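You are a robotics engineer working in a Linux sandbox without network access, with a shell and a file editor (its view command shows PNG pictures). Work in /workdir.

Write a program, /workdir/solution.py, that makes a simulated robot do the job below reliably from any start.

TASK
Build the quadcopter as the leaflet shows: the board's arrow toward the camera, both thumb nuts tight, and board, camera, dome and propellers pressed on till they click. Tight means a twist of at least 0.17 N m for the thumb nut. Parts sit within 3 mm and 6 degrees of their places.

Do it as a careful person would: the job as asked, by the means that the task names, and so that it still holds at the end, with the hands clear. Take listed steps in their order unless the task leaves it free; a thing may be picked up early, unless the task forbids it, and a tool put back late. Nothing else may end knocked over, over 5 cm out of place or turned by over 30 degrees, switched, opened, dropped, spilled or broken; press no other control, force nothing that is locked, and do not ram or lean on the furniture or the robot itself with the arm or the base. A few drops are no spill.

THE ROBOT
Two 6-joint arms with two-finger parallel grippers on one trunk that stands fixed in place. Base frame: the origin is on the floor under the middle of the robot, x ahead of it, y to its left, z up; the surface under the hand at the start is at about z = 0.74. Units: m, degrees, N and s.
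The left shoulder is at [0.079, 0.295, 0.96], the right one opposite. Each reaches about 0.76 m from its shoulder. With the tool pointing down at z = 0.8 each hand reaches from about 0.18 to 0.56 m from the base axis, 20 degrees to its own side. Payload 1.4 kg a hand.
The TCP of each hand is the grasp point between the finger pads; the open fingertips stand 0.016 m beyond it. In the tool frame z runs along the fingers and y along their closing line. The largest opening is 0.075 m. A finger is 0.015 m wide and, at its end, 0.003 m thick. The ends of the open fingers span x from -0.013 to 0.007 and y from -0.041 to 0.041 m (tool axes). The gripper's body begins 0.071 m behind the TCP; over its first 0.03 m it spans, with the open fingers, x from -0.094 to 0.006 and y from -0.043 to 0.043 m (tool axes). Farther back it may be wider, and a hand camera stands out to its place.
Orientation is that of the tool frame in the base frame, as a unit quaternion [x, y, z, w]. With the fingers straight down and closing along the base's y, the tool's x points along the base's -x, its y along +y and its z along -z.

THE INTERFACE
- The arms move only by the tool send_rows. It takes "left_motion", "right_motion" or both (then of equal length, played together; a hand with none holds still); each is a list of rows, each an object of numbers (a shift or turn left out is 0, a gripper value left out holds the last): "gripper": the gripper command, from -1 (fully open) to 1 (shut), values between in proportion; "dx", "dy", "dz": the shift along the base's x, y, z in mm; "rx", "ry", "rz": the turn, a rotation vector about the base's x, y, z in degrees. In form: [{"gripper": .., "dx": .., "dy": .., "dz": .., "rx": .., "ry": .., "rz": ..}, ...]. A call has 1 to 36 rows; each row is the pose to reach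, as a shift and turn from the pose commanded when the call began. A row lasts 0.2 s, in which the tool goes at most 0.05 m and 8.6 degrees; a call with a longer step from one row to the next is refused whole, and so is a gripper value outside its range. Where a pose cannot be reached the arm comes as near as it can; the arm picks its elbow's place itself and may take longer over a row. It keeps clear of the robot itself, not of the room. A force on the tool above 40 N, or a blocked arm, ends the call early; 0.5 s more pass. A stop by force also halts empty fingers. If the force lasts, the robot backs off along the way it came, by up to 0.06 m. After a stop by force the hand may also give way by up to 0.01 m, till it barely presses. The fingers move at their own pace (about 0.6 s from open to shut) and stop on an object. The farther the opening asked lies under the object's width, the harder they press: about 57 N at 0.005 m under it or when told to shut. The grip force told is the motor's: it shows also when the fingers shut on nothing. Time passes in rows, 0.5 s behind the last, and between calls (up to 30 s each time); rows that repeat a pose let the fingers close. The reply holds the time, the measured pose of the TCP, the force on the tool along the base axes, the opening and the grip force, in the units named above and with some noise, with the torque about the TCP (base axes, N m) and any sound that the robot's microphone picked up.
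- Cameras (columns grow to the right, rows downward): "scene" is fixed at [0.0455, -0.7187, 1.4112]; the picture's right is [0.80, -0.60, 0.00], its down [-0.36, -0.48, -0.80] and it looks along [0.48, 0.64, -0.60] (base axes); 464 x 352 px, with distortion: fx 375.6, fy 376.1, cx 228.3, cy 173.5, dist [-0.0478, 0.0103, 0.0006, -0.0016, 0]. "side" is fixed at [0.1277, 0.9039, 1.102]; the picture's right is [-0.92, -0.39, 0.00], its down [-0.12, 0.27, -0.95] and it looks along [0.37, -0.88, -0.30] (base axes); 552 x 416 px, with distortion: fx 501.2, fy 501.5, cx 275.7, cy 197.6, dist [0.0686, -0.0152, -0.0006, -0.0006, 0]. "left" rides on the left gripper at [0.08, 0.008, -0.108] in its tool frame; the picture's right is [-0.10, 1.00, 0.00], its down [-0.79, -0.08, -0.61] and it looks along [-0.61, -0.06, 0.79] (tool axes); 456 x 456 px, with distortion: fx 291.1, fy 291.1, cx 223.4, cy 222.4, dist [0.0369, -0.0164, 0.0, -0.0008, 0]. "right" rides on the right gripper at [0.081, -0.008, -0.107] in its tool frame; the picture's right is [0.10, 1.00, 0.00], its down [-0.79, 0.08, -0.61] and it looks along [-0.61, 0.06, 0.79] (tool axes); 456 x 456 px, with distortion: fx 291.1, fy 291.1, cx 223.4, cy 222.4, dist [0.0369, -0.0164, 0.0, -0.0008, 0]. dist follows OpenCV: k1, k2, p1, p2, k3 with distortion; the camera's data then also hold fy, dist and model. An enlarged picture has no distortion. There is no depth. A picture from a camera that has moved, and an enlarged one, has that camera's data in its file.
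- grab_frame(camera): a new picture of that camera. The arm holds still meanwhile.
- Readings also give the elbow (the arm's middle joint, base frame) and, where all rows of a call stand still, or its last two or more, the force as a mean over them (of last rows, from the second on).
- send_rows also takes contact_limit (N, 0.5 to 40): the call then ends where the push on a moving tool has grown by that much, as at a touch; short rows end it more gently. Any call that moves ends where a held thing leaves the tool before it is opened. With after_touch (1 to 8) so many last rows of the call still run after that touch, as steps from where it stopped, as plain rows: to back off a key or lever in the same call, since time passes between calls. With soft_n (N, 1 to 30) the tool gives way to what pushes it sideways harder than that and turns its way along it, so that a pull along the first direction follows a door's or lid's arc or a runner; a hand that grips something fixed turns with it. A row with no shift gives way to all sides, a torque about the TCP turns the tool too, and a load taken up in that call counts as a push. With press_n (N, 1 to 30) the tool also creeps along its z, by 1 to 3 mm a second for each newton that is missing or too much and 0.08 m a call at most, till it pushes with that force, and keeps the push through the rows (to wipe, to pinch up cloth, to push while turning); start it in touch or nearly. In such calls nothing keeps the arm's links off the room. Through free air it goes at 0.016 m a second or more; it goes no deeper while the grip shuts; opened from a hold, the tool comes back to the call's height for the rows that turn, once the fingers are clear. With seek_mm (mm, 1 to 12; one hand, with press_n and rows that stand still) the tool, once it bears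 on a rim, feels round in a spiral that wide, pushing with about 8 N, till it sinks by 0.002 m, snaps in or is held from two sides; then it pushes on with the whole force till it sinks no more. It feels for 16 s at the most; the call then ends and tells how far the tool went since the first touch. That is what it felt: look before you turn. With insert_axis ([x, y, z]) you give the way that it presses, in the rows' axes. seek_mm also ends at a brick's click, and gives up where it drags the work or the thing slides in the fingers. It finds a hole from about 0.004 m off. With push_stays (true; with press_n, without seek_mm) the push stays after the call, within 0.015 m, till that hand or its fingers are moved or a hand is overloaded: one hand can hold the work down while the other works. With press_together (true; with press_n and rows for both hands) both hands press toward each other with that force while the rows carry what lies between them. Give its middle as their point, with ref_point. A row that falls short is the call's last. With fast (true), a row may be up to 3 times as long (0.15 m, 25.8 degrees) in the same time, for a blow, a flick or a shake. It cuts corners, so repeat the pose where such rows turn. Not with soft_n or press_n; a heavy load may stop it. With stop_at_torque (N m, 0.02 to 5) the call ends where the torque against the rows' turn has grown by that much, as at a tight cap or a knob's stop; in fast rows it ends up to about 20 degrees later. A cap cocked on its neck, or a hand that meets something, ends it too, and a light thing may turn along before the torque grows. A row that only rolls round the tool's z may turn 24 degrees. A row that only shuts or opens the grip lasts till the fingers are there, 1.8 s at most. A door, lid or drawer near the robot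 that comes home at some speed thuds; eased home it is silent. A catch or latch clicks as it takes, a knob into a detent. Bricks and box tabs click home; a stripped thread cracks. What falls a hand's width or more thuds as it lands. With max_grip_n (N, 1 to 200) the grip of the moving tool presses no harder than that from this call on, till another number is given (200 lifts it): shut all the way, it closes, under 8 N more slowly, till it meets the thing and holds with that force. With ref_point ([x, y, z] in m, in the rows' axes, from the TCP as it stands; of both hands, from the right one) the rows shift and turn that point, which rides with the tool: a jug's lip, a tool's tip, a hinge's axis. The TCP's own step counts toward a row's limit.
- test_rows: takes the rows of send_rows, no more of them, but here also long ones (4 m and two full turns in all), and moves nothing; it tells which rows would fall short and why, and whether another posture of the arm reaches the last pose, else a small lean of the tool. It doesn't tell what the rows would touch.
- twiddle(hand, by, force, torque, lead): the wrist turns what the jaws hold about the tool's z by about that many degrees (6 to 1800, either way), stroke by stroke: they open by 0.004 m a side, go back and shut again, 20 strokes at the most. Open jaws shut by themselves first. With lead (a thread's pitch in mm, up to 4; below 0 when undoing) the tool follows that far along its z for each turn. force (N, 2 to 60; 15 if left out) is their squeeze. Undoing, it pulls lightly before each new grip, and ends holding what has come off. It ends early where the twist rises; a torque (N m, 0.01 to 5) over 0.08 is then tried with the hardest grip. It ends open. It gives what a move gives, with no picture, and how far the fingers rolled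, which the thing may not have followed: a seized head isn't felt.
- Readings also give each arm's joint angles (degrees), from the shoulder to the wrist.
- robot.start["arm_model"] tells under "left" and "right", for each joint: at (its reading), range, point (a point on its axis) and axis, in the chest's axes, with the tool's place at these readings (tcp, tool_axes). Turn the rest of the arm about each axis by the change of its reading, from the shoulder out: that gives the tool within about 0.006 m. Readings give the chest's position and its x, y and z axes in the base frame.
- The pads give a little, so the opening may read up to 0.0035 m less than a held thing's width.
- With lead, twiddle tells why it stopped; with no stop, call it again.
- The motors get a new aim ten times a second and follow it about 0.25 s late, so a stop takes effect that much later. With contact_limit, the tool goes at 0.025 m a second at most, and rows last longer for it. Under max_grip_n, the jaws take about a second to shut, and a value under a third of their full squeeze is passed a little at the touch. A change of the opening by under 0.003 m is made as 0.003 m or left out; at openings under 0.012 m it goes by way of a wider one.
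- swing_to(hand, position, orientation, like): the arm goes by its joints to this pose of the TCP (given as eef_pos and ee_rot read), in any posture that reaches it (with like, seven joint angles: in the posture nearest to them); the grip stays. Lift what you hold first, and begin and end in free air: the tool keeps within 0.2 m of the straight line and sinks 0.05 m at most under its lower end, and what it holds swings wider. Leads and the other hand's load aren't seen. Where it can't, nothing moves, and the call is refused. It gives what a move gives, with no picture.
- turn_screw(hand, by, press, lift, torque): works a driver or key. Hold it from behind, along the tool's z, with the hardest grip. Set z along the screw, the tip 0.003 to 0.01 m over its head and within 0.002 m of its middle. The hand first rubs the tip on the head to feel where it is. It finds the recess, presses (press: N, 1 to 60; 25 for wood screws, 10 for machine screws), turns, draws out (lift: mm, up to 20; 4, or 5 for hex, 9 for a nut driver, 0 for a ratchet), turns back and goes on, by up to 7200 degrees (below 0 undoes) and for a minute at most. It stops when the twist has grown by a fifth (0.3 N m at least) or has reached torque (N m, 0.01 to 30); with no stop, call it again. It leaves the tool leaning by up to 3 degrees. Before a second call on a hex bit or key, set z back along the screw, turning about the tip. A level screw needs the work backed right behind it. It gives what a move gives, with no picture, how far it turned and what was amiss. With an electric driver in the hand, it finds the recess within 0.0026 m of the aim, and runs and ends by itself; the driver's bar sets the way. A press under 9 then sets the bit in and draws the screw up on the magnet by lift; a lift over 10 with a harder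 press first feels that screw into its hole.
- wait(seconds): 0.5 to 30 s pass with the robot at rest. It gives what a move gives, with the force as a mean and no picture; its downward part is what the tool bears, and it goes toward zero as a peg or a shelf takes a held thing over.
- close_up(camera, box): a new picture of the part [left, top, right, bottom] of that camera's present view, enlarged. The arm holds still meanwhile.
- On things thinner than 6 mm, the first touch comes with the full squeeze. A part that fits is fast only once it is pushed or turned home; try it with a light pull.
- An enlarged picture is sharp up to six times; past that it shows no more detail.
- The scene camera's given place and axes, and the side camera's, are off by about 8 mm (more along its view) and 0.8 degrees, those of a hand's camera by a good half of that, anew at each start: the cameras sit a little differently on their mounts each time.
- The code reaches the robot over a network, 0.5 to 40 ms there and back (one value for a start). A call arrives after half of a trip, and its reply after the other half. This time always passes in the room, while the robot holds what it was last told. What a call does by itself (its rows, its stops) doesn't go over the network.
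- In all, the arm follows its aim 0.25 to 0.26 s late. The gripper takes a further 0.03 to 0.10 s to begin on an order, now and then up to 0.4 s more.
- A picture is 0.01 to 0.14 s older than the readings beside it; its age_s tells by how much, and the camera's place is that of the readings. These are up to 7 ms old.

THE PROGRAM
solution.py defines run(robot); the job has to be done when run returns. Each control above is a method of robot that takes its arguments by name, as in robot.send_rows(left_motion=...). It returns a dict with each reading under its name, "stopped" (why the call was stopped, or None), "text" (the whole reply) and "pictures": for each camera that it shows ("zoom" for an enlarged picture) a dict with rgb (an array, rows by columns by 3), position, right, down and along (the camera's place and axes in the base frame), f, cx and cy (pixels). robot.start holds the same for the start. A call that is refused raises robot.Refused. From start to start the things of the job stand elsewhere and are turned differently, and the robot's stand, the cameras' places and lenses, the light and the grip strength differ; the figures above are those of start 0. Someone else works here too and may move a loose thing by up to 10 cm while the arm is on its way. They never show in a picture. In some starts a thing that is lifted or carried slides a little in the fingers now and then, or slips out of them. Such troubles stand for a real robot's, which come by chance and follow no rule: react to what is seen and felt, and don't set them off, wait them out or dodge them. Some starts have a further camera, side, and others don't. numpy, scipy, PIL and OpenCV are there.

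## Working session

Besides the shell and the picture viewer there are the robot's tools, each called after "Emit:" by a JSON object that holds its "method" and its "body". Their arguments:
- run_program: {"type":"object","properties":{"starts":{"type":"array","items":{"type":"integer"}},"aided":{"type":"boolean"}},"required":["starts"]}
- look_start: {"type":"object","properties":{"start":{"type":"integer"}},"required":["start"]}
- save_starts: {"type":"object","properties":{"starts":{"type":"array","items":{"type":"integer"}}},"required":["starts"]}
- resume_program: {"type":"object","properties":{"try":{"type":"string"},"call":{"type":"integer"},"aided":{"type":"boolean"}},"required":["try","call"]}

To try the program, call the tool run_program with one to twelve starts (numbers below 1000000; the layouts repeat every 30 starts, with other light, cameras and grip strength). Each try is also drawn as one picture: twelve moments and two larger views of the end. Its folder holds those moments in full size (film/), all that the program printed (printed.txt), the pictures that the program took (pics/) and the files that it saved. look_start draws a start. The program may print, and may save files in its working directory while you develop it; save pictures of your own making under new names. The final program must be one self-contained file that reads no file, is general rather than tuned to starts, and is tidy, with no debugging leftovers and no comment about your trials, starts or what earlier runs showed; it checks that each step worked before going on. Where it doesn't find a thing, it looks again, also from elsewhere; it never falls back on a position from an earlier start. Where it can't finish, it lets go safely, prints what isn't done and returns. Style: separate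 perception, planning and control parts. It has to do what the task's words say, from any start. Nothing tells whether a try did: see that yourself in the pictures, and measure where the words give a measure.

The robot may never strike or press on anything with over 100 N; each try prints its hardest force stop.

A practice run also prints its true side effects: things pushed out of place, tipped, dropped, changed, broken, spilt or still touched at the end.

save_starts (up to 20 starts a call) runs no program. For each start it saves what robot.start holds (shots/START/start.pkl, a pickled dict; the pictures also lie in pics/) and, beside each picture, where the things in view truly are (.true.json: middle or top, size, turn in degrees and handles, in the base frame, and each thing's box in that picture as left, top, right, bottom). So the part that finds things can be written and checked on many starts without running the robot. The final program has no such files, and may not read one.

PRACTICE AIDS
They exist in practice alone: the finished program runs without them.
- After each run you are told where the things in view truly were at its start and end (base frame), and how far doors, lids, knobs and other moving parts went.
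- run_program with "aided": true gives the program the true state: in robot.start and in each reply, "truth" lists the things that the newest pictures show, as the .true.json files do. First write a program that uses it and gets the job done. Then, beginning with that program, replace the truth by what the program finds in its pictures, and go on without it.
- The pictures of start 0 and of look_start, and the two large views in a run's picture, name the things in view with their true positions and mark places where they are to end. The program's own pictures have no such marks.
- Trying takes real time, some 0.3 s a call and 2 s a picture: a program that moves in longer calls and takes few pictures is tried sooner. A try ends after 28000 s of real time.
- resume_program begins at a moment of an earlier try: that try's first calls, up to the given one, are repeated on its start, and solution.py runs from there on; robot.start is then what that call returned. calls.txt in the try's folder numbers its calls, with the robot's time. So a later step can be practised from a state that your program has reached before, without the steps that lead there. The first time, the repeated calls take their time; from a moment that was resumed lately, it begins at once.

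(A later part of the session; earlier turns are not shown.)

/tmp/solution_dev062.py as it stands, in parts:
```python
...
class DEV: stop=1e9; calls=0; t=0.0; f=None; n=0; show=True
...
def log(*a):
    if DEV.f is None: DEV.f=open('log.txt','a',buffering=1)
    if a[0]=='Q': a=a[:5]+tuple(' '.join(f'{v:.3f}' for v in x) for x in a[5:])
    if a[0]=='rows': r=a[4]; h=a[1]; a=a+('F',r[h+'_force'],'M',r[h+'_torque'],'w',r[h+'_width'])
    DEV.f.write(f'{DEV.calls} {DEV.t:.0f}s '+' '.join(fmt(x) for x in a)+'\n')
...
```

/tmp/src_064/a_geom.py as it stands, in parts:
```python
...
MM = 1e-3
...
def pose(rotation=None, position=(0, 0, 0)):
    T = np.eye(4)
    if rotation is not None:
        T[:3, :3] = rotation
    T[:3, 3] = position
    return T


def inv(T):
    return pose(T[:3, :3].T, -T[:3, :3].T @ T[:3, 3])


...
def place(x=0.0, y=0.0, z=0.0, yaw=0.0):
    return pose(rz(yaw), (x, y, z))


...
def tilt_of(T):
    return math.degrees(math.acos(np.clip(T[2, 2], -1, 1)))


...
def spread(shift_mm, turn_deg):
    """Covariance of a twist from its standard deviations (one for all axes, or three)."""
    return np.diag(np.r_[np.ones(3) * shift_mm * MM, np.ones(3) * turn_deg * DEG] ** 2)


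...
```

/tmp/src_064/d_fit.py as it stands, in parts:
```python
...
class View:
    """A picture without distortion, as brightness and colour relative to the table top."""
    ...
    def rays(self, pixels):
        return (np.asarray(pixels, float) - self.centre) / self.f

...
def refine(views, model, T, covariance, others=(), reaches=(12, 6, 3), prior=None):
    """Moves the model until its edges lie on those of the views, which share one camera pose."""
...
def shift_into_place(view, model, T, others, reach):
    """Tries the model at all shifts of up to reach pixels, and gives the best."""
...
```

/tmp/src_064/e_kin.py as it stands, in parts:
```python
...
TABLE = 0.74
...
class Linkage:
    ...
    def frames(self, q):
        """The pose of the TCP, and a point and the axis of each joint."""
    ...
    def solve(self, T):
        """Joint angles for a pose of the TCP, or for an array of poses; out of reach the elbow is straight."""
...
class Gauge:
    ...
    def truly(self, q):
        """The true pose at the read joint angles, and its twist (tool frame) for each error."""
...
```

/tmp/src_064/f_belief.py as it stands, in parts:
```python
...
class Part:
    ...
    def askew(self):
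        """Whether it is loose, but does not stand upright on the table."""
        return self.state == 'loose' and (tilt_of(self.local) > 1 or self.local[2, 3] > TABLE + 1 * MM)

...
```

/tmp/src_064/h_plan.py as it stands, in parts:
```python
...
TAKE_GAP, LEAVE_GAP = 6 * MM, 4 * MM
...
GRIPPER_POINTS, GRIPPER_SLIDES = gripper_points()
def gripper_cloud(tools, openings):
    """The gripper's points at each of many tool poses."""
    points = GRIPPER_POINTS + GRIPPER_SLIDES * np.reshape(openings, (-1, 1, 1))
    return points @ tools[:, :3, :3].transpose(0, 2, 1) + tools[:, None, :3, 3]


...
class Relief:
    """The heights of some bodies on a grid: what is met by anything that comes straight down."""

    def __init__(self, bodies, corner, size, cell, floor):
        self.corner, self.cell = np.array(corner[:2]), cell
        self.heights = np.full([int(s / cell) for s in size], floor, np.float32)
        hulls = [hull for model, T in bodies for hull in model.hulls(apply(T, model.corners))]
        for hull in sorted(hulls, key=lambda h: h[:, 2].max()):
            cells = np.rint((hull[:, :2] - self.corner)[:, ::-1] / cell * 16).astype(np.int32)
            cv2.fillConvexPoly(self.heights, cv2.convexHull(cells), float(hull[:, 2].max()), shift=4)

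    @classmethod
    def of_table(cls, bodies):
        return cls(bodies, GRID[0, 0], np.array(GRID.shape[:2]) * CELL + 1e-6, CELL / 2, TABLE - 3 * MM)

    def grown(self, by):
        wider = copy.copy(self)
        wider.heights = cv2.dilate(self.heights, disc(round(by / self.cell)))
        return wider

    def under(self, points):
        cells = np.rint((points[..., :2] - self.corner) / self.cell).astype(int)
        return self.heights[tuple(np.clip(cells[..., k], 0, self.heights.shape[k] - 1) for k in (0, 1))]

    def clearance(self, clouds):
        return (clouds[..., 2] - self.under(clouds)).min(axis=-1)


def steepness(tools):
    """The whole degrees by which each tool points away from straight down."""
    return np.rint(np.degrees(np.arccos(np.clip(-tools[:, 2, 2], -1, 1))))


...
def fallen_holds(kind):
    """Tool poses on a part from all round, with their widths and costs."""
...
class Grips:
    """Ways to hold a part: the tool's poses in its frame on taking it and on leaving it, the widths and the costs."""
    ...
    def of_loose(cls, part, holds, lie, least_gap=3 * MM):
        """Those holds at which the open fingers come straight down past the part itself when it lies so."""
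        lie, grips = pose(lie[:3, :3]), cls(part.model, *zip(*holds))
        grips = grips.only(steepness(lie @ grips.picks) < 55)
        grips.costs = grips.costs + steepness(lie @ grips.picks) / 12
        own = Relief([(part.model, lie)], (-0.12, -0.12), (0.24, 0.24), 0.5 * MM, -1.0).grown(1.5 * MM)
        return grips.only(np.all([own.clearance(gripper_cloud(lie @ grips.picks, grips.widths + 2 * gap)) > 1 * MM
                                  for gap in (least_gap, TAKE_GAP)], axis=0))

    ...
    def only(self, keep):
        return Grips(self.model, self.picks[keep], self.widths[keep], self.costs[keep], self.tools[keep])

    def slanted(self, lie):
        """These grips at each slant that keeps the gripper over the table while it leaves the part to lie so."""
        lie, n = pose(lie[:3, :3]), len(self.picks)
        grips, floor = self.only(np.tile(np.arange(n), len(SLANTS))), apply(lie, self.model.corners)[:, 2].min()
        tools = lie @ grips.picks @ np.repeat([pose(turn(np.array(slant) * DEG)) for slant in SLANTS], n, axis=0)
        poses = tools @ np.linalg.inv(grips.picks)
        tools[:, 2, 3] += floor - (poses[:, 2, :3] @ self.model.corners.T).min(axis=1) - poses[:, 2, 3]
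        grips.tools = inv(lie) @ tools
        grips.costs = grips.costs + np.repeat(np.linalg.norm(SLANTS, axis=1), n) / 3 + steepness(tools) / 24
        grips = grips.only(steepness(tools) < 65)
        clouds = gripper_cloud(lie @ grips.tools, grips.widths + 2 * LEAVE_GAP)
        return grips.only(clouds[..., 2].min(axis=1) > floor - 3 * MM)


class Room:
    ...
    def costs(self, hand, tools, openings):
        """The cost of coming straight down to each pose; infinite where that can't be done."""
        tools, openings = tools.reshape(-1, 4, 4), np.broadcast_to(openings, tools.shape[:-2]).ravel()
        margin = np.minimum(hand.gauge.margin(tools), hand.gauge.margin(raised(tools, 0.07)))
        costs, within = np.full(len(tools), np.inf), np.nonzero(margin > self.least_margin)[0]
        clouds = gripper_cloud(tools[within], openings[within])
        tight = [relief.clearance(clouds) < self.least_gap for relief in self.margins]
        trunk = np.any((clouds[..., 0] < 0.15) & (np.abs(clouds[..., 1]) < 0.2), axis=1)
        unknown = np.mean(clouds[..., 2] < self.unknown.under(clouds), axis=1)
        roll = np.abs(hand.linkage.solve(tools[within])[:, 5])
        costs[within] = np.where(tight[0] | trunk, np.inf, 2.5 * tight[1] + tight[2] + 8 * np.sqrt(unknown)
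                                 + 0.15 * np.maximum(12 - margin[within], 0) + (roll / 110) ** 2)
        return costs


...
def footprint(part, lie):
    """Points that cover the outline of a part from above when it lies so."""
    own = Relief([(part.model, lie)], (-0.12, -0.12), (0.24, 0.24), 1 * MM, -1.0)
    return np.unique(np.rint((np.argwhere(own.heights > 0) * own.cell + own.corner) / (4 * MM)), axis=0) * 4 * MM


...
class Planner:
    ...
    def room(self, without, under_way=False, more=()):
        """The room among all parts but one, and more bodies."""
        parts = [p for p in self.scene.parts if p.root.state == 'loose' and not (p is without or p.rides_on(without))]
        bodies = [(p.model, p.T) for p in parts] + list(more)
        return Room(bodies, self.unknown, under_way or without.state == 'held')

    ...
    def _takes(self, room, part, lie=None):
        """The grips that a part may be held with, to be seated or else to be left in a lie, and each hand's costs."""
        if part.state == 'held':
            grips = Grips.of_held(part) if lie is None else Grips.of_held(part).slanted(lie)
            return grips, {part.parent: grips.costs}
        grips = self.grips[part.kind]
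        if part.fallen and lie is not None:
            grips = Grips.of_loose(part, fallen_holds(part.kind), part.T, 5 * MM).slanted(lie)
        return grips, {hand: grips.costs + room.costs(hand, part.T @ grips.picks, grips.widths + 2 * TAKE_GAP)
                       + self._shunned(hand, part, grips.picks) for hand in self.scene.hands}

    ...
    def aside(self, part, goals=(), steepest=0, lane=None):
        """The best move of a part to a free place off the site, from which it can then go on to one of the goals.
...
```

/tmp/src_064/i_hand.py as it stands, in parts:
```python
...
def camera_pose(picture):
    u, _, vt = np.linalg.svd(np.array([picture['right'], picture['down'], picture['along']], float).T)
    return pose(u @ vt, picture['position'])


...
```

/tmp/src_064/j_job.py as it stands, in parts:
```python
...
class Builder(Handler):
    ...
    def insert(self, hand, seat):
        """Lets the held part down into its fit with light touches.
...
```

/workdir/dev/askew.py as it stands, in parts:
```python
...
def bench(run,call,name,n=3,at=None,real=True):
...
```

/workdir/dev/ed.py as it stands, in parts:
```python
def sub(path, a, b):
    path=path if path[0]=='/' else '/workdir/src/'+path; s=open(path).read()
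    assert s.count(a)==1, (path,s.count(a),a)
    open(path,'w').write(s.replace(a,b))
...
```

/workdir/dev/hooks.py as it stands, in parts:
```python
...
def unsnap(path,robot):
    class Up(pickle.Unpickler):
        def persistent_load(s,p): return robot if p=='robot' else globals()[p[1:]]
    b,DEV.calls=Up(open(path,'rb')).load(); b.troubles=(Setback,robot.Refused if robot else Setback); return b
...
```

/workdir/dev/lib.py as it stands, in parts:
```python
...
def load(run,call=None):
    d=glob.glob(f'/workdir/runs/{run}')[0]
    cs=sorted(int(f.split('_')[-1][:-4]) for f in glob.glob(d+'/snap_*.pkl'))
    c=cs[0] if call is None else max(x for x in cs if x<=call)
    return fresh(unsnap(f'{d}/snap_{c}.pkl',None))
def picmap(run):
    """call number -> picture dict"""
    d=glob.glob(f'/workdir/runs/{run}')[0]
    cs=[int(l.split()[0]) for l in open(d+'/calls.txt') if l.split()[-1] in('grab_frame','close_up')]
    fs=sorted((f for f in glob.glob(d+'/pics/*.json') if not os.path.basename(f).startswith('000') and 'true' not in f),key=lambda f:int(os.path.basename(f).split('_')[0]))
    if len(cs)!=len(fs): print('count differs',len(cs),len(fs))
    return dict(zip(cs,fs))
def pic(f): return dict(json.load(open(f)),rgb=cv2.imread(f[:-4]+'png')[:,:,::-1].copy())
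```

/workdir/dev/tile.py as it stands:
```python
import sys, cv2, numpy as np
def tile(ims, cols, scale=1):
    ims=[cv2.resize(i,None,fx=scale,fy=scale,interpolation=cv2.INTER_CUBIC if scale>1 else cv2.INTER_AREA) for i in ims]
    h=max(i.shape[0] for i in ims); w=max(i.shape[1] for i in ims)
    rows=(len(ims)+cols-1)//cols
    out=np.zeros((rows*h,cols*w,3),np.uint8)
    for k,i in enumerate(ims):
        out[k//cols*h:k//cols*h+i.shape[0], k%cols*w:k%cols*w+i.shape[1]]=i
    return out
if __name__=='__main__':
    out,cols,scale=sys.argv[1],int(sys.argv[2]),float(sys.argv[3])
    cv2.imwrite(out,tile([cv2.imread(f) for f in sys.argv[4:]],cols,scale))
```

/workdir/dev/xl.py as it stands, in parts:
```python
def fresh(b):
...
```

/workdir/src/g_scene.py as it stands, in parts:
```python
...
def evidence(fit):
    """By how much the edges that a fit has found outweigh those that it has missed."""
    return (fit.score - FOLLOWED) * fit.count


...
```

```bash
cd /workdir; cat > /tmp/t2.py <<'EOF'
exec(open('/workdir/dev/askew.py').read().split("def bench")[0])
import re
for run in sorted(glob.glob('/workdir/runs/064_*')):
    run=os.path.basename(run); pm=picmap(run); seen=collections.Counter()
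    L=open(f'/workdir/runs/{run}/log.txt').read().split('\n')
    for l in L:
        m=re.match(r'(\d+) \S+ lie (\w+ (plate|battery)) ',l)
        if not m or seen[m[2]]>=2: continue
        c=int(m[1]); seen[m[2]]+=1
        try: b=load(run,c+12)
        except ValueError: continue
        sc=b.scene; p=[q for q in sc.parts if str(q)==m[2]][0]
        z=pic(pm[c]); prev=max(k for k in pm if k<=c and 'zoom' not in pm[k]); h=[h for h in b.hands if h.name in os.path.basename(pm[prev])][0]
        v=View(z,h.white); cam=h.gauge.truly(h.linkage.solve(camera_pose(z)@inv(h.told_mount)))[0]@h.mount
        ray=cam[:3,:3]@np.r_[v.rays(v.size/2),1]; at=cam[:3,3]+ray*(TABLE+.008-cam[2,3])/ray[2]
        fs=[refine([v],p.model,shift_into_place(v,p.model,inv(cam)@place(*at[:2],TABLE,y),[],60).T,spread(8,10),[],(24,16,12,8,5,3)) for y in range(0,180,10)]
        T=max(fs,key=evidence).T
        fits=[refine([v],p.model,T@o,spread(2,2),[],(12,8,5,3)) for o in p.lookalikes]
        print(run[-3:],c,p,[(round(tilt_of(cam@f.T)),round(f.score,2),round(evidence(f)/fits[0].count,2)) for f in sorted(fits,key=evidence)[::-2][:3]])
EOF
python3 /tmp/t2.py 2>&1 | tail -20; awk '$1>=1378 && $1<=1420' runs/064_start238/log.txt | grep -E "SETBACK|MOVE|askew |lie |follow.*orange|confirm" | cut -c1-170 | head -30;  awk '$1>=124 && $1<=230' runs/064_start240/log.txt | grep -E "SETBACK|MOVE|askew |take error|gripped|DOWN" | cut -c1-150 | head -40
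```

```text
232 218 black plate [(1, 0.86, 0.36), (180, 0.94, 0.24)]
235 85 black plate [(0, 0.83, 0.33), (179, 0.79, 0.16)]
235 88 black plate [(0, 0.82, 0.32), (180, 0.83, 0.2)]
237 325 teal battery [(1, 0.88, 0.38), (180, 0.87, 0.27), (93, 0.67, 0.12)]
237 329 teal battery [(7, 0.51, 0.01), (173, 0.47, -0.02), (95, 0.42, -0.04)]
261 264 teal battery [(1, 0.82, 0.42), (178, 0.83, 0.2), (90, 0.69, 0.12)]
261 267 teal battery [(0, 0.77, 0.27), (178, 0.78, 0.18), (94, 0.21, -0.2)]
261 603 black plate [(21, 0.81, 0.31), (159, 0.87, 0.23)]
261 626 black plate [(0, 0.72, 0.22), (179, 0.2, -0.18)]
263 620 teal battery [(0, 0.83, 0.33), (180, 0.79, 0.19), (88, 0.6, 0.06)]
263 624 teal battery [(0, 0.86, 0.36), (179, 0.85, 0.24), (90, 0.51, 0.01)]
264 530 black plate [(1, 0.78, 0.28), (179, 0.81, 0.19)]
264 533 black plate [(0, 0.85, 0.35), (180, 0.84, 0.21)]
264 1480 teal battery [(0, 0.87, 0.37), (179, 0.86, 0.23), (88, 0.75, 0.16)]
264 1484 teal battery [(1, 0.77, 0.27), (178, 0.77, 0.22), (87, 0.17, -0.24)]
1378 1378s SETBACK the right hand was stopped on its way
1382 1380s confirm orange prop 0.78 225.80 (0.99 1.00) 0.63
1382 1380s lie orange prop 0.00 0.78 [(0.78, 0), (0.78, 0), (0.66, 180), (0.66, 180), (0.34, 90), (0.3, 90)]
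1382 1380s MOVE orange prop right 2.12 tilt 8.00 [ 32.99 -21.76] [26.5 -8.2] 41.79 seat
1385 1383s follow right orange prop 1.00 3.68 0.86 81.20 1.39 [-0.46 -0.7  -0.17  0.07  0.06  0.24]
1386 1383s follow right orange prop 1.00 7.19 0.73 237.00 1.14 [ 0.19  0.25 -0.38 -0.16  0.23  0.12]
1386 1383s lie orange prop 0.00 0.73 [(0.73, 0), (0.72, 0), (0.63, 180), (0.63, 180), (0.36, 90), (0.32, 90)]
1388 1384s follow right orange prop 0.99 9.46 0.76 220.00 0.96 [ 0.07  0.37 -0.04 -0.28  0.22  0.1 ]
1388 1384s lie orange prop 0.00 0.77 [(0.77, 0), (0.77, 0), (0.65, 180), (0.65, 180), (0.42, 90), (0.42, 90)]
1411 1406s MOVE blue prop right 6.37 tilt 0.00 [ 35.64 -49.43] [27.47  8.49] -48.13 seat
124 111s SETBACK the left hand was stopped
130 118s MOVE red camera left 28.45 tilt 90.00 [26.09 23.02] [41. 24.] -90.00 aside
137 127s take error [-23.92  -1.23 -47.46  -0.15   0.34  -0.02]
138 128s take error [-23.92  -1.23 -47.46  -0.15   0.34  -0.02]
139 129s take error [-23.93  -1.21 -47.5   -0.23   0.51  -0.04]
140 129s take error [-23.93  -1.21 -47.5   -0.23   0.51  -0.04]
141 130s take error [-23.87  -1.27 -47.54  -0.23   0.51  -0.04]
141 130s SETBACK something is in the way of the left hand
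142 131s MOVE red camera left 30.19 tilt 90.00 [26.02 22.96] [31. 22.] 180.00 aside
149 137s take error [ -5.76  -1.07 -24.63   0.26   0.21   0.13]
150 138s take error [ -5.73  -1.   -24.75   0.26   0.21   0.13]
151 139s take error [ -5.69  -1.   -24.65   0.26   0.21   0.13]
152 140s take error [ -5.68  -0.67 -23.92   0.26   0.22   0.13]
153 140s take error [ -5.61  -0.73 -23.95   0.26   0.22   0.13]
153 140s SETBACK something is in the way of the left hand
154 141s MOVE red camera left 31.34 tilt 90.00 [26.05 22.98] [49. 36.] -90.00 aside
161 148s take error [-26.29  -0.15 -45.76  -0.2    0.4   -0.04]
162 148s take error [-26.29  -0.15 -45.76  -0.2    0.4   -0.04]
163 149s take error [-26.24  -0.15 -45.67  -0.2    0.4   -0.04]
164 150s take error [-26.24  -0.15 -45.67  -0.2    0.4   -0.04]
165 151s take error [-26.24  -0.15 -45.67  -0.2    0.4   -0.04]
165 151s SETBACK something is in the way of the left hand
166 151s MOVE red camera left 32.57 tilt 90.00 [26.01 23.03] [37. 24.] -90.00 aside
173 158s take error [ -7.53  -2.28 -21.92  -0.01   0.13  -0.1 ]
174 159s take error [ -7.52  -2.01 -21.84   0.04   0.24  -0.11]
175 160s take error [ -7.52  -2.01 -21.84   0.04   0.24  -0.11]
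176 160s take error [ -7.52  -2.01 -21.84   0.04   0.24  -0.11]
177 161s take error [ -7.52  -2.01 -21.84   0.04   0.24  -0.11]
177 161s SETBACK something is in the way of the left hand
178 162s MOVE red camera left 30.40 tilt 90.00 [26.02 22.98] [31. 18.] 120.00 aside
185 168s take error [-26.31   1.34 -45.01  -0.21   0.28   0.18]
186 169s take error [-26.31   1.34 -45.01  -0.21   0.28   0.18]
187 170s take error [-26.31   1.34 -45.01  -0.21   0.28   0.18]
188 171s take error [-26.31   1.34 -45.01  -0.21   0.28   0.18]
189 171s take error [-26.31   1.34 -45.01  -0.21   0.28   0.18]
189 171s SETBACK something is in the way of the left hand
190 172s MOVE red camera left 32.36 tilt 90.00 [26.02 22.98] [57. 22.] -90.00 aside
197 178s take error [-26.27   1.06 -44.97   0.06   0.29   0.02]
198 179s take error [-26.15   1.   -44.92   0.06   0.29   0.02]
199 180s take error [-26.15   1.   -44.92   0.06   0.29   0.02]
```

```bash
cd /workdir; awk '$1>=134 && $1<=138 || $1>=147 && $1<=150' runs/064_start240/log.txt | grep -E " rows | Q " | cut -c1-420; echo; awk '$1>=868' runs/064_start263/log.txt | grep -E "SETBACK|MOVE|askew |gripped|DOWN" | cut -c1-150 | head -12; grep -hE " rows " runs/064_*/log.txt runs/062_*/log.txt | grep -oE "stopped=.* F " | sed -E 's/[0-9.]+//g' | cut -c1-220 | sort | uniq -c | sort -rn | head -20; cat src/e_kin.py
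```

```text
135 126s rows left 2 {} stopped=None  left hand out of reach, approached as far as the arm can=row 2 (row 2: the arm would meet the robot's body; short by 0.028 m and 0.0 degrees) left joints allow a turn about the tool's z of=[80.0, -160.0] F [1.7, 0.3, 0.1] M [-0.01, -0.02, -0.01] w 0.04
135 126s Q left True False False -6.844 -6.636 162.948 -2.757 19.176 26.184 -6.721 -15.161 160.367 8.109 19.428 26.329 -1.000 1.000 1.000 -1.000 -1.000 1.000 -0.007 0.042 -0.014 -0.083 0.087 0.026 0.181 0.233 0.221 0.219 0.108 0.245
137 127s rows left 5 {} stopped=None  left hand out of reach, approached as far as the arm can=row 1 (row 1: the arm would meet the robot's body; short by 0.012 m and 0.0 degrees) left joints allow a turn about the tool's z of=[80.0, -160.0] F [0.5, 0.6, 0.2] M [0.04, 0.0, 0.0] w 0.04
137 127s Q left True False False -6.696 3.814 165.617 -16.270 19.744 26.315 -6.700 -15.199 160.451 8.070 19.438 26.349 0.029 1.000 1.000 -1.000 1.000 0.101 -0.007 0.042 -0.014 -0.083 0.087 0.026 0.181 0.233 0.221 0.219 0.108 0.245
138 128s rows left 5 {} stopped=None  left hand out of reach, approached as far as the arm can=row 1 (row 1: the arm would meet the robot's body; short by 0.012 m and 0.0 degrees) left joints allow a turn about the tool's z of=[80.0, -160.0] F [0.3, 0.1, 0.8] M [-0.01, 0.03, -0.01] w 0.04
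138 128s Q left False False False -6.842 5.436 165.391 -17.703 19.682 26.177 -6.700 -15.199 160.451 8.070 19.438 26.349 -0.947 1.000 1.000 -1.000 1.000 -1.000 -0.007 0.042 -0.014 -0.083 0.087 0.026 0.181 0.233 0.221 0.219 0.108 0.245
147 136s rows left 2 {} stopped=None  left joints allow a turn about the tool's z of=[80.0, 0.0] F [0.3, 0.4, 1.9] M [-0.03, 0.08, 0.03] w 0.04
147 136s Q left True True False -11.927 -0.407 154.510 7.199 12.889 23.407 -11.631 -1.702 154.949 7.762 13.182 23.913 -1.000 1.000 1.000 -1.000 -1.000 0.594 0.015 0.058 -0.039 -0.052 0.097 0.078 0.166 0.243 0.237 0.240 0.101 0.210
149 137s rows left 3 {} stopped=None  left hand out of reach, approached as far as the arm can=row 1 (row 1: the arm would meet the robot's body; short by 0.006 m and 0.0 degrees) left joints allow a turn about the tool's z of=[80.0, 0.0] F [0.7, -0.8, 2.0] M [0.01, 0.09, 0.0] w 0.04
149 137s Q left True False False -11.862 6.926 156.838 -2.740 12.916 23.404 -11.614 -0.851 155.171 7.033 13.126 23.832 -1.000 1.000 1.000 -1.000 -1.000 -1.000 -0.030 0.118 -0.099 -0.112 0.053 0.018 0.196 0.283 0.197 0.280 0.131 0.186
150 138s rows left 3 {} stopped=None  left hand out of reach, approached as far as the arm can=row 1 (row 1: the arm would meet the robot's body; short by 0.011 m and 0.0 degrees) left joints allow a turn about the tool's z of=[80.0, 0.0] F [-1.4, -0.3, 1.5] M [-0.04, 0.01, 0.03] w 0.04
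150 138s Q left False False False -11.948 8.210 156.597 -3.797 12.891 23.321 -11.585 -0.881 155.164 7.077 13.135 23.859 -1.000 1.000 1.000 -1.000 -1.000 -1.000 -0.030 0.118 -0.099 -0.112 0.053 0.018 0.196 0.283 0.197 0.280 0.131 0.186

868 876s SETBACK the left hand was stopped
923 1012s SETBACK the white arm is not to be found
978 1144s SETBACK the white arm is not to be found
1033 1281s SETBACK the white arm is not to be found
1088 1412s SETBACK the white arm is not to be found
1102 1445s askew white arm 0.32 211.00 [76.79 -3.5  80.13] 87.15 40.98
1144 1540s SETBACK the white arm is not to be found
1199 1673s SETBACK the white arm is not to be found
1254 1809s SETBACK the white arm is not to be found
1309 1947s SETBACK the white arm is not to be found
1364 2081s SETBACK the white arm is not to be found
1419 2211s SETBACK the white arm is not to be found
   7641 stopped=None  left joints allow a turn about the tool's z of=[, -] F 
   7225 stopped=None  right joints allow a turn about the tool's z of=[, -] F 
    443 stopped=None  left joints allow a turn about the tool's z of=[, ] F 
    334 stopped=None  right joints allow a turn about the tool's z of=[, ] F 
     69 stopped=None  left joints allow a turn about the tool's z of=[, -] heard=snap F 
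     45 stopped=None  right joints allow a turn about the tool's z of=[, -] heard=snap F 
     31 stopped=None  left hand out of reach, approached as far as the arm can=row  (row : the arm would meet the robot's body; short by  m and  degrees) left joints allow a turn about the tool's z of=[, ] F 
      8 stopped=None  left hand out of reach, approached as far as the arm can=row  (row : the arm would meet the robot's body; short by  m and  degrees) left joints allow a turn about the tool's z of=[, -] F 
      4 stopped=stopped in row  (left hand): the held thing left the tool; the commanded pose is now the measured one  left joints allow a turn about the tool's z of=[, -] stopped in row  (left hand)=the held thing left the tool
      3 stopped=stopped in row  (right hand): the held thing left the tool; the commanded pose is now the measured one  right joints allow a turn about the tool's z of=[, -] stopped in row  (right hand)=the held thing left the t
      1 stopped=None  right joints allow a turn about the tool's z of=[, -] heard=thud F 
      1 stopped=None  right hand out of reach, approached as far as the arm can=row  (row : the arm can't take that pose from this posture; short by  m and  degrees) right joints allow a turn about the tool's z of=[, -] F 
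      1 stopped=None  left joints allow a turn about the tool's z of=[, -] heard=thud, thud F 
      1 stopped=None  left joints allow a turn about the tool's z of=[, -] heard=thud F 
# ======================================================================================
# Perception: where the arms truly are
# ======================================================================================

HANDS = ('left', 'right')
TABLE = 0.74
DOWN = np.diag([-1.0, 1.0, -1.0])


def aimed(position, heading, tilt=0.0):
    """A tool pose with the camera behind the fingers as seen along heading, and the fingers tilted that way."""
    return pose(rz(heading) @ ry(-tilt) @ DOWN, position)


def raised(T, height):
    return pose(None, (0, 0, height)) @ T


class Linkage:
    """One arm as yaw, shoulder, elbow, wrist pitch, wrist lean and roll, all in degrees."""

    def __init__(self, model, chest):
        points, tcp = np.array(model['point']) + chest, np.array(model['tcp']) + chest
        axes, at = np.array(model['tool_axes']), model['at']
        self.foot = np.r_[points[0, :2], points[1, 2]]
        self.inset = length(points[1, :2] - points[0, :2])
        self.upper, self.fore = length(points[3] - points[1]), length(points[4] - points[3])
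        self.crook = at[1] + at[3] - math.degrees(math.acos((points[4, 2] - points[3, 2]) / self.fore))
        self.neck = length(np.cross(points[5] - points[4], model['axis'][5]))
        wrist = points[5] + np.dot(points[4] - points[5], model['axis'][5]) * np.array(model['axis'][5])
        self.wrist = axes @ (wrist - tcp) * (1, 0, 1)

    def frames(self, q):
        """The pose of the TCP, and a point and the axis of each joint."""
        R = rz(q[0])
        p = self.foot + R[:, 0] * self.inset
        joints = [(self.foot, R[:, 2])]
        for angle, link in ((q[1], self.upper), (q[1] + q[2] - self.crook, self.fore), (q[1] + q[2] + q[3], self.neck)):
            joints.append((p, R[:, 1]))
            p = p + (R @ ry(angle))[:, 2] * link
        R = R @ ry(q[1] + q[2] + q[3])
        joints.append((p, R[:, 0]))
        R = R @ rx(q[4])
        joints.append((p, R[:, 2]))
        R = R @ rz(q[5])
        return pose(R, p - R @ self.wrist), np.array(joints)

    def solve(self, T):
        """Joint angles for a pose of the TCP, or for an array of poses; out of reach the elbow is straight."""
        R = T[..., :3, :3]
        wrist = T[..., :3, 3] + R @ self.wrist - self.foot
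        yaw = np.arctan2(wrist[..., 1], wrist[..., 0])
        c, s = np.cos(yaw)[..., None], np.sin(yaw)[..., None]
        ahead, across = c * R[..., 0, :] + s * R[..., 1, :], c * R[..., 1, :] - s * R[..., 0, :]
        pitch = np.arctan2(ahead[..., 2], R[..., 2, 2]) % (2 * math.pi)
        out = np.hypot(wrist[..., 0], wrist[..., 1]) - self.inset - self.neck * np.sin(pitch)
        up = wrist[..., 2] - self.neck * np.cos(pitch)
        cosine = np.clip((out ** 2 + up ** 2 - self.upper ** 2 - self.fore ** 2) / (2 * self.upper * self.fore), -1, 1)
        bend = np.arccos(cosine)
        shoulder = np.arctan2(out, up) - np.arctan2(self.fore * np.sin(bend), self.upper + self.fore * cosine)
        elbow = bend + self.crook * DEG
        lean, roll = -np.arcsin(np.clip(across[..., 2], -1, 1)), np.arctan2(across[..., 0], across[..., 1])
        return np.degrees(np.stack([yaw, shoulder, elbow, pitch - shoulder - elbow, lean, roll], axis=-1))

    def loads(self, q):
        """Gravity's torque on each joint (N m)."""
        T, joints = self.frames(q)
        masses = [(joints[2, 0], 1.0, 1), (joints[3, 0], 0.8, 2), (joints[4, 0], 0.4, 3),
                  (apply(T, (-0.03, 0, -0.1)), 0.9, 5)]
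        torques = np.zeros(6)
        for centre, mass, last in masses:
            levers, axes = centre - joints[:last + 1, 0], joints[:last + 1, 1]
            torques[:last + 1] += 9.81 * mass * (levers[:, 0] * axes[:, 1] - levers[:, 1] * axes[:, 0])
        return torques


class Gauge:
    """Maps between an arm's readings and its true pose, given an estimate of its errors.

    The errors are: its foot's pose, the zeros of five joints, the sag of four, the tool's pose, and the passing play.
    """

    FOOT, ZEROS, SAG, TOOL, PLAY = slice(0, 6), slice(6, 11), slice(11, 15), slice(15, 21), slice(21, 27)
    USUAL = np.r_[np.zeros(11), np.array([0.03, 0.05, 0.37, 1.05]) * DEG, np.zeros(12)]
    DOUBT = np.r_[np.array([12, 12, 7]) * MM, np.array([1, 1, 1, 1, 1, 3, 3, 3, 0.05, 0.07, 0.15, 0.3]) * DEG,
                  np.full(3, 1.5 * MM), np.full(3, 0.5 * DEG), np.full(3, 0.5 * MM), np.full(3, 0.1 * DEG)]

    def __init__(self, linkage):
        self.linkage, self.error = linkage, self.USUAL.copy()

    def _ends(self):
        foot = pose(None, self.linkage.foot)
        return foot @ twist(self.error[self.FOOT]) @ inv(foot), twist(self.error[self.TOOL] + self.error[self.PLAY])

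    def _sag(self, loads):
        return np.r_[0, self.error[self.SAG] * loads[1:5], 0] / DEG

    def _zeros(self):
        return np.r_[0, self.error[self.ZEROS]] / DEG

    def truly(self, q):
        """The true pose at the read joint angles, and its twist (tool frame) for each error."""
        loads, (foot, tool) = self.linkage.loads(q), self._ends()
        T, joints = self.linkage.frames(q + self._zeros() + self._sag(loads))
        turns = np.c_[np.cross(joints[:, 1], T[:3, 3] - joints[:, 0]) @ T[:3, :3], joints[:, 1] @ T[:3, :3]].T
        slopes = np.hstack([adjoint(inv(T) @ pose(None, self.linkage.foot)), turns[:, 1:], turns[:, 1:5] * loads[1:5],
                            np.eye(6), np.eye(6)])
        return foot @ T @ tool, slopes

    def _solve(self, T):
        foot, tool = self._ends()
        return self.linkage.solve(inv(foot) @ T @ inv(tool))

    def joints(self, T):
        """The joint angles to be read when the tool truly is at T."""
        q = self._solve(T) - self._zeros()
        return q - self._sag(self.linkage.loads(q))

    def margin(self, T):
        """Degrees left to the nearest limit at each pose: a joint's end, a nearly straight elbow, or the trunk."""
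        true = self._solve(T)
        q = true - self._zeros()
        return np.min([np.minimum(true[..., 2], q[..., 2]) - self.linkage.crook - 20, 168 - q[..., 2], q[..., 1] + 35,
                       86 - np.abs(q[..., 3]), 75 - np.abs(q[..., 4]), 115 - np.abs(q[..., 5]),
                       33 + q[..., 0] * np.sign(self.linkage.foot[1]) / 2], axis=0)
```

```bash
cd /workdir; cat > /tmp/t3.py <<'EOF'
exec(open('/workdir/dev/lib.py').read())
import re
for run in sorted(glob.glob('/workdir/runs/064_*')+glob.glob('/workdir/runs/062_*')):
    L=open(run+'/log.txt').read().split('\n'); b=None; out=[]; ok=[]
    for i,l in enumerate(L):
        w=l.split()
        if len(w)>20 and w[2]=='Q':
            q=np.array(w[13:19],float)
            hit="robot's body" in L[i-1]
            if not hit and q[2]<135: continue
            if b is None:
                try: b=load(os.path.basename(run))
                except Exception as e: break
            h=[h for h in b.hands if h.name==w[3]][0]; T=h.linkage.frames(q)[0]
            c=gripper_cloud(T[None],0.04)[0]; r=np.hypot(*(c[:,:2]-h.linkage.foot[:2]).T); k=np.argmin(r)
            (out if hit else ok).append((round(r[k]*1000),round(c[k,2]*1000)))
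    print(run[-12:],'hit',sorted(set(out)),'free',sorted(set(ok))[:4])
print(h.linkage.foot)
EOF
python3 /tmp/t3.py
```

```text
062_start240 hit [] free [(180, 841), (180, 865)]
062_start241 hit [] free [(191, 843), (210, 827), (210, 849)]
062_start242 hit [] free []
062_start243 hit [] free []
062_start244 hit [] free [(213, 805), (215, 797)]
062_start245 hit [] free [(118, 869), (118, 883), (210, 841)]
062_start246 hit [] free []
062_start248 hit [] free [(245, 780), (245, 789), (247, 853)]
062_start249 hit [] free [(189, 835), (190, 821)]
062_start250 hit [] free [(141, 888), (141, 972), (142, 910), (197, 840)]
062_start251 hit [] free [(156, 910), (157, 889), (161, 891), (161, 903)]
062_start252 hit [] free []
064_start229 hit [] free [(156, 911), (157, 912), (159, 910), (159, 911)]
064_start230 hit [] free []
064_start232 hit [] free [(192, 772), (195, 796), (195, 845), (206, 750)]
064_start235 hit [] free [(177, 831), (178, 832), (178, 833), (178, 834)]
064_start237 hit [] free [(121, 917), (121, 950), (166, 904), (167, 893)]
064_start238 hit [] free [(172, 841), (173, 775), (175, 764), (176, 851)]
064_start240 hit [(75, 880), (76, 880), (77, 880), (78, 880), (79, 878), (79, 879), (84, 875), (84, 877), (84, 878), (87, 875)] free [(75, 906), (77, 907), (77, 908), (78, 906)]
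064_start243 hit [] free [(112, 789), (115, 765), (117, 847), (118, 848)]
064_start249 hit [] free []
064_start261 hit [] free [(113, 868), (113, 887), (124, 904), (184, 819)]
064_start263 hit [] free [(134, 911), (135, 881), (135, 937), (188, 827)]
064_start264 hit [] free [(79, 945), (80, 914), (81, 973), (173, 894)]
[0.06 0.3  0.96]
```

```bash
cd /workdir; cat > /tmp/e3.py <<'EOF'
import sys; sys.path.insert(0,'/workdir/dev')
from ed import *
sub('h_plan.py',"""        trunk = np.any((clouds[..., 0] < 0.15) & (np.abs(clouds[..., 1]) < 0.2), axis=1)
""","""        trunk = np.any((clouds[..., 0] < 0.15) & (np.abs(clouds[..., 1]) < 0.2)
                       | (np.linalg.norm(clouds[..., :2] - hand.linkage.foot[:2], axis=2) < 0.1), axis=1)
""")
sub('h_plan.py',"""        if part.fallen and lie is not None:
            grips = Grips.of_loose(part, fallen_holds(part.kind), part.T, 5 * MM).slanted(lie)
""","""        if part.askew and lie is not None:
            grips = Grips.of_loose(part, fallen_holds(part.kind), part.T, 5 * MM).shallow(part.T, room).slanted(lie)
""")
sub('h_plan.py',"""        own = Relief([(part.model, lie)], (-0.12, -0.12), (0.24, 0.24), 0.5 * MM, -1.0).grown(1.5 * MM)
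""","""        own = Relief.of_model(part.model, lie).grown(1.5 * MM)
""")
sub('h_plan.py',"""    own = Relief([(part.model, lie)], (-0.12, -0.12), (0.24, 0.24), 1 * MM, -1.0)
""","""    own = Relief.of_model(part.model, lie)
""")
sub('h_plan.py',"""    def grown(self, by):""","""    @classmethod
    def of_model(cls, model, lie):
        return cls([(model, lie)], (-0.12, -0.12), (0.24, 0.24), 0.5 * MM, -1.0)

    def grown(self, by):""")
sub('h_plan.py',"""    def slanted(self, lie):""",'''    def shallow(self, T, room):
        """These grips on a part at a pose, raised as far as the things round it ask, where both fingers still bite."""
        lie, tools = pose(T[:3, :3]), T @ self.picks
        lifts = np.maximum(3 * MM - room.margins[0].clearance(gripper_cloud(tools, self.widths + 2 * TAKE_GAP)), 0)
        tools[:, 2, 3] += lifts
        grips = Grips(self.model, inv(T) @ tools, self.widths, self.costs + lifts / (2 * MM))
        own, clouds = Relief.of_model(self.model, lie), gripper_cloud(lie @ grips.picks, self.widths - 3 * MM)
        bites = np.min([-own.clearance(clouds[:, GRIPPER_SLIDES[:, 1] * side > 0]) for side in (-1, 1)], axis=0)
        return grips.only((lifts < 2 * MM) | (lifts < 12 * MM) & (bites > 5 * MM))

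    def slanted(self, lie):''')
EOF
python3 /tmp/e3.py; cat > /tmp/t4.py <<'EOF'
exec(open('/workdir/dev/askew.py').read().split("CASES=")[0])
DEV.f=open('/dev/null','w')
def plan(b,p):
    pl=b.planner; pl.failures=[]; t=time.time(); room=pl.room(p)
    g=Grips.of_loose(p,fallen_holds(p.kind),p.T,5*MM); s=g.shallow(p.T,room)
    m=pl.aside(p)
    print(p,round(tilt_of(p.T)),'grips',len(g.picks),len(s.picks),[int(np.isfinite(room.costs(h,p.T@s.picks,s.widths+2*TAKE_GAP)).sum()) for h in b.hands],f'{time.time()-t:.1f}s',
      m and (m.hand.name,round(m.cost,1),'steep',steepness((p.T@m.tool)[None]),'w',m.width,'goal tilt',round(tilt_of(m.goal))))
import builtins
for run,call,name,n,at in [('064_start230',170,'red camera',1,(.36,-.06)),('064_start237',639,'black plate',1,(.39,-.04)),('064_start238',1467,'teal battery',2,(.35,0)),('064_start243',380,'green board',2,(.36,.02)),('064_start232',565,'red camera',1,(.37,.02))]:
    keep={}; ld=load
    def load(r,c): keep['b']=ld(r,c); return keep['b']
    bench(run,call,name,n,np.array(at)); load=ld; b=keep['b']
    p=[q for q in b.scene.parts if str(q)==name][0]
    if p.state=='loose': plan(b,p)
b=fresh(unsnap('/tmp/snap_263.pkl',None))
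for p in b.scene.parts:
    if p.askew: plan(b,p)
EOF
python3 /tmp/t4.py 2>&1 | grep -v "real zoom"; python3 - <<'EOF'
import cv2,glob,numpy as np
ims=[]
for s in (229,235):
    fs=sorted(glob.glob(f'/workdir/runs/064_start{s}/film/*')); print(fs[-3:])
    im=cv2.imread(f'/workdir/runs/064_start{s}/film.png'); print(im.shape); ims.append(im[int(im.shape[0]*.55):])
cv2.imwrite('/workdir/v/a.png',np.vstack(ims))
EOF
```

```text
>> 064_start230 177 unseen [36. -6. 74.] 0 0.0s
>> 064_start237 642 loose [40.27 -7.69 76.77] 20 0.8s
black plate 20 grips 0 0 [0, 0] 0.2s None
>> 064_start238 1470 loose [34.99 -0.98 77.97] 22 0.7s
>> 064_start238 1474 loose [35.17 -0.75 77.57] 22 0.7s
teal battery 22 grips 0 0 [0, 0] 0.3s None
>> 064_start243 383 unseen [36.  2. 74.] 0 0.9s
>> 064_start243 387 loose [38.98 -0.32 76.46] 173 0.9s
green board 173 grips 88 0 [0, 0] 0.4s None
>> 064_start232 569 loose [37.05  2.05 75.99] 90 1.3s
red camera 90 grips 66 40 [14, 12] 0.9s ('left', np.float64(20.8), 'steep', array([10.]), 'w', np.float64(0.022), 'goal tilt', 0)
white arm 89 grips 65 39 [13, 4] 0.6s ('left', np.float64(18.3), 'steep', array([12.]), 'w', np.float64(0.043000000000000003), 'goal tilt', 0)
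['/workdir/runs/064_start229/film/09_1000s.png', '/workdir/runs/064_start229/film/10_1173s.png', '/workdir/runs/064_start229/film/11_1396s.png']
(1000, 1280, 3)
['/workdir/runs/064_start235/film/09_2126s.png', '/workdir/runs/064_start235/film/10_2357s.png', '/workdir/runs/064_start235/film/11_2654s.png']
(1000, 1280, 3)
```

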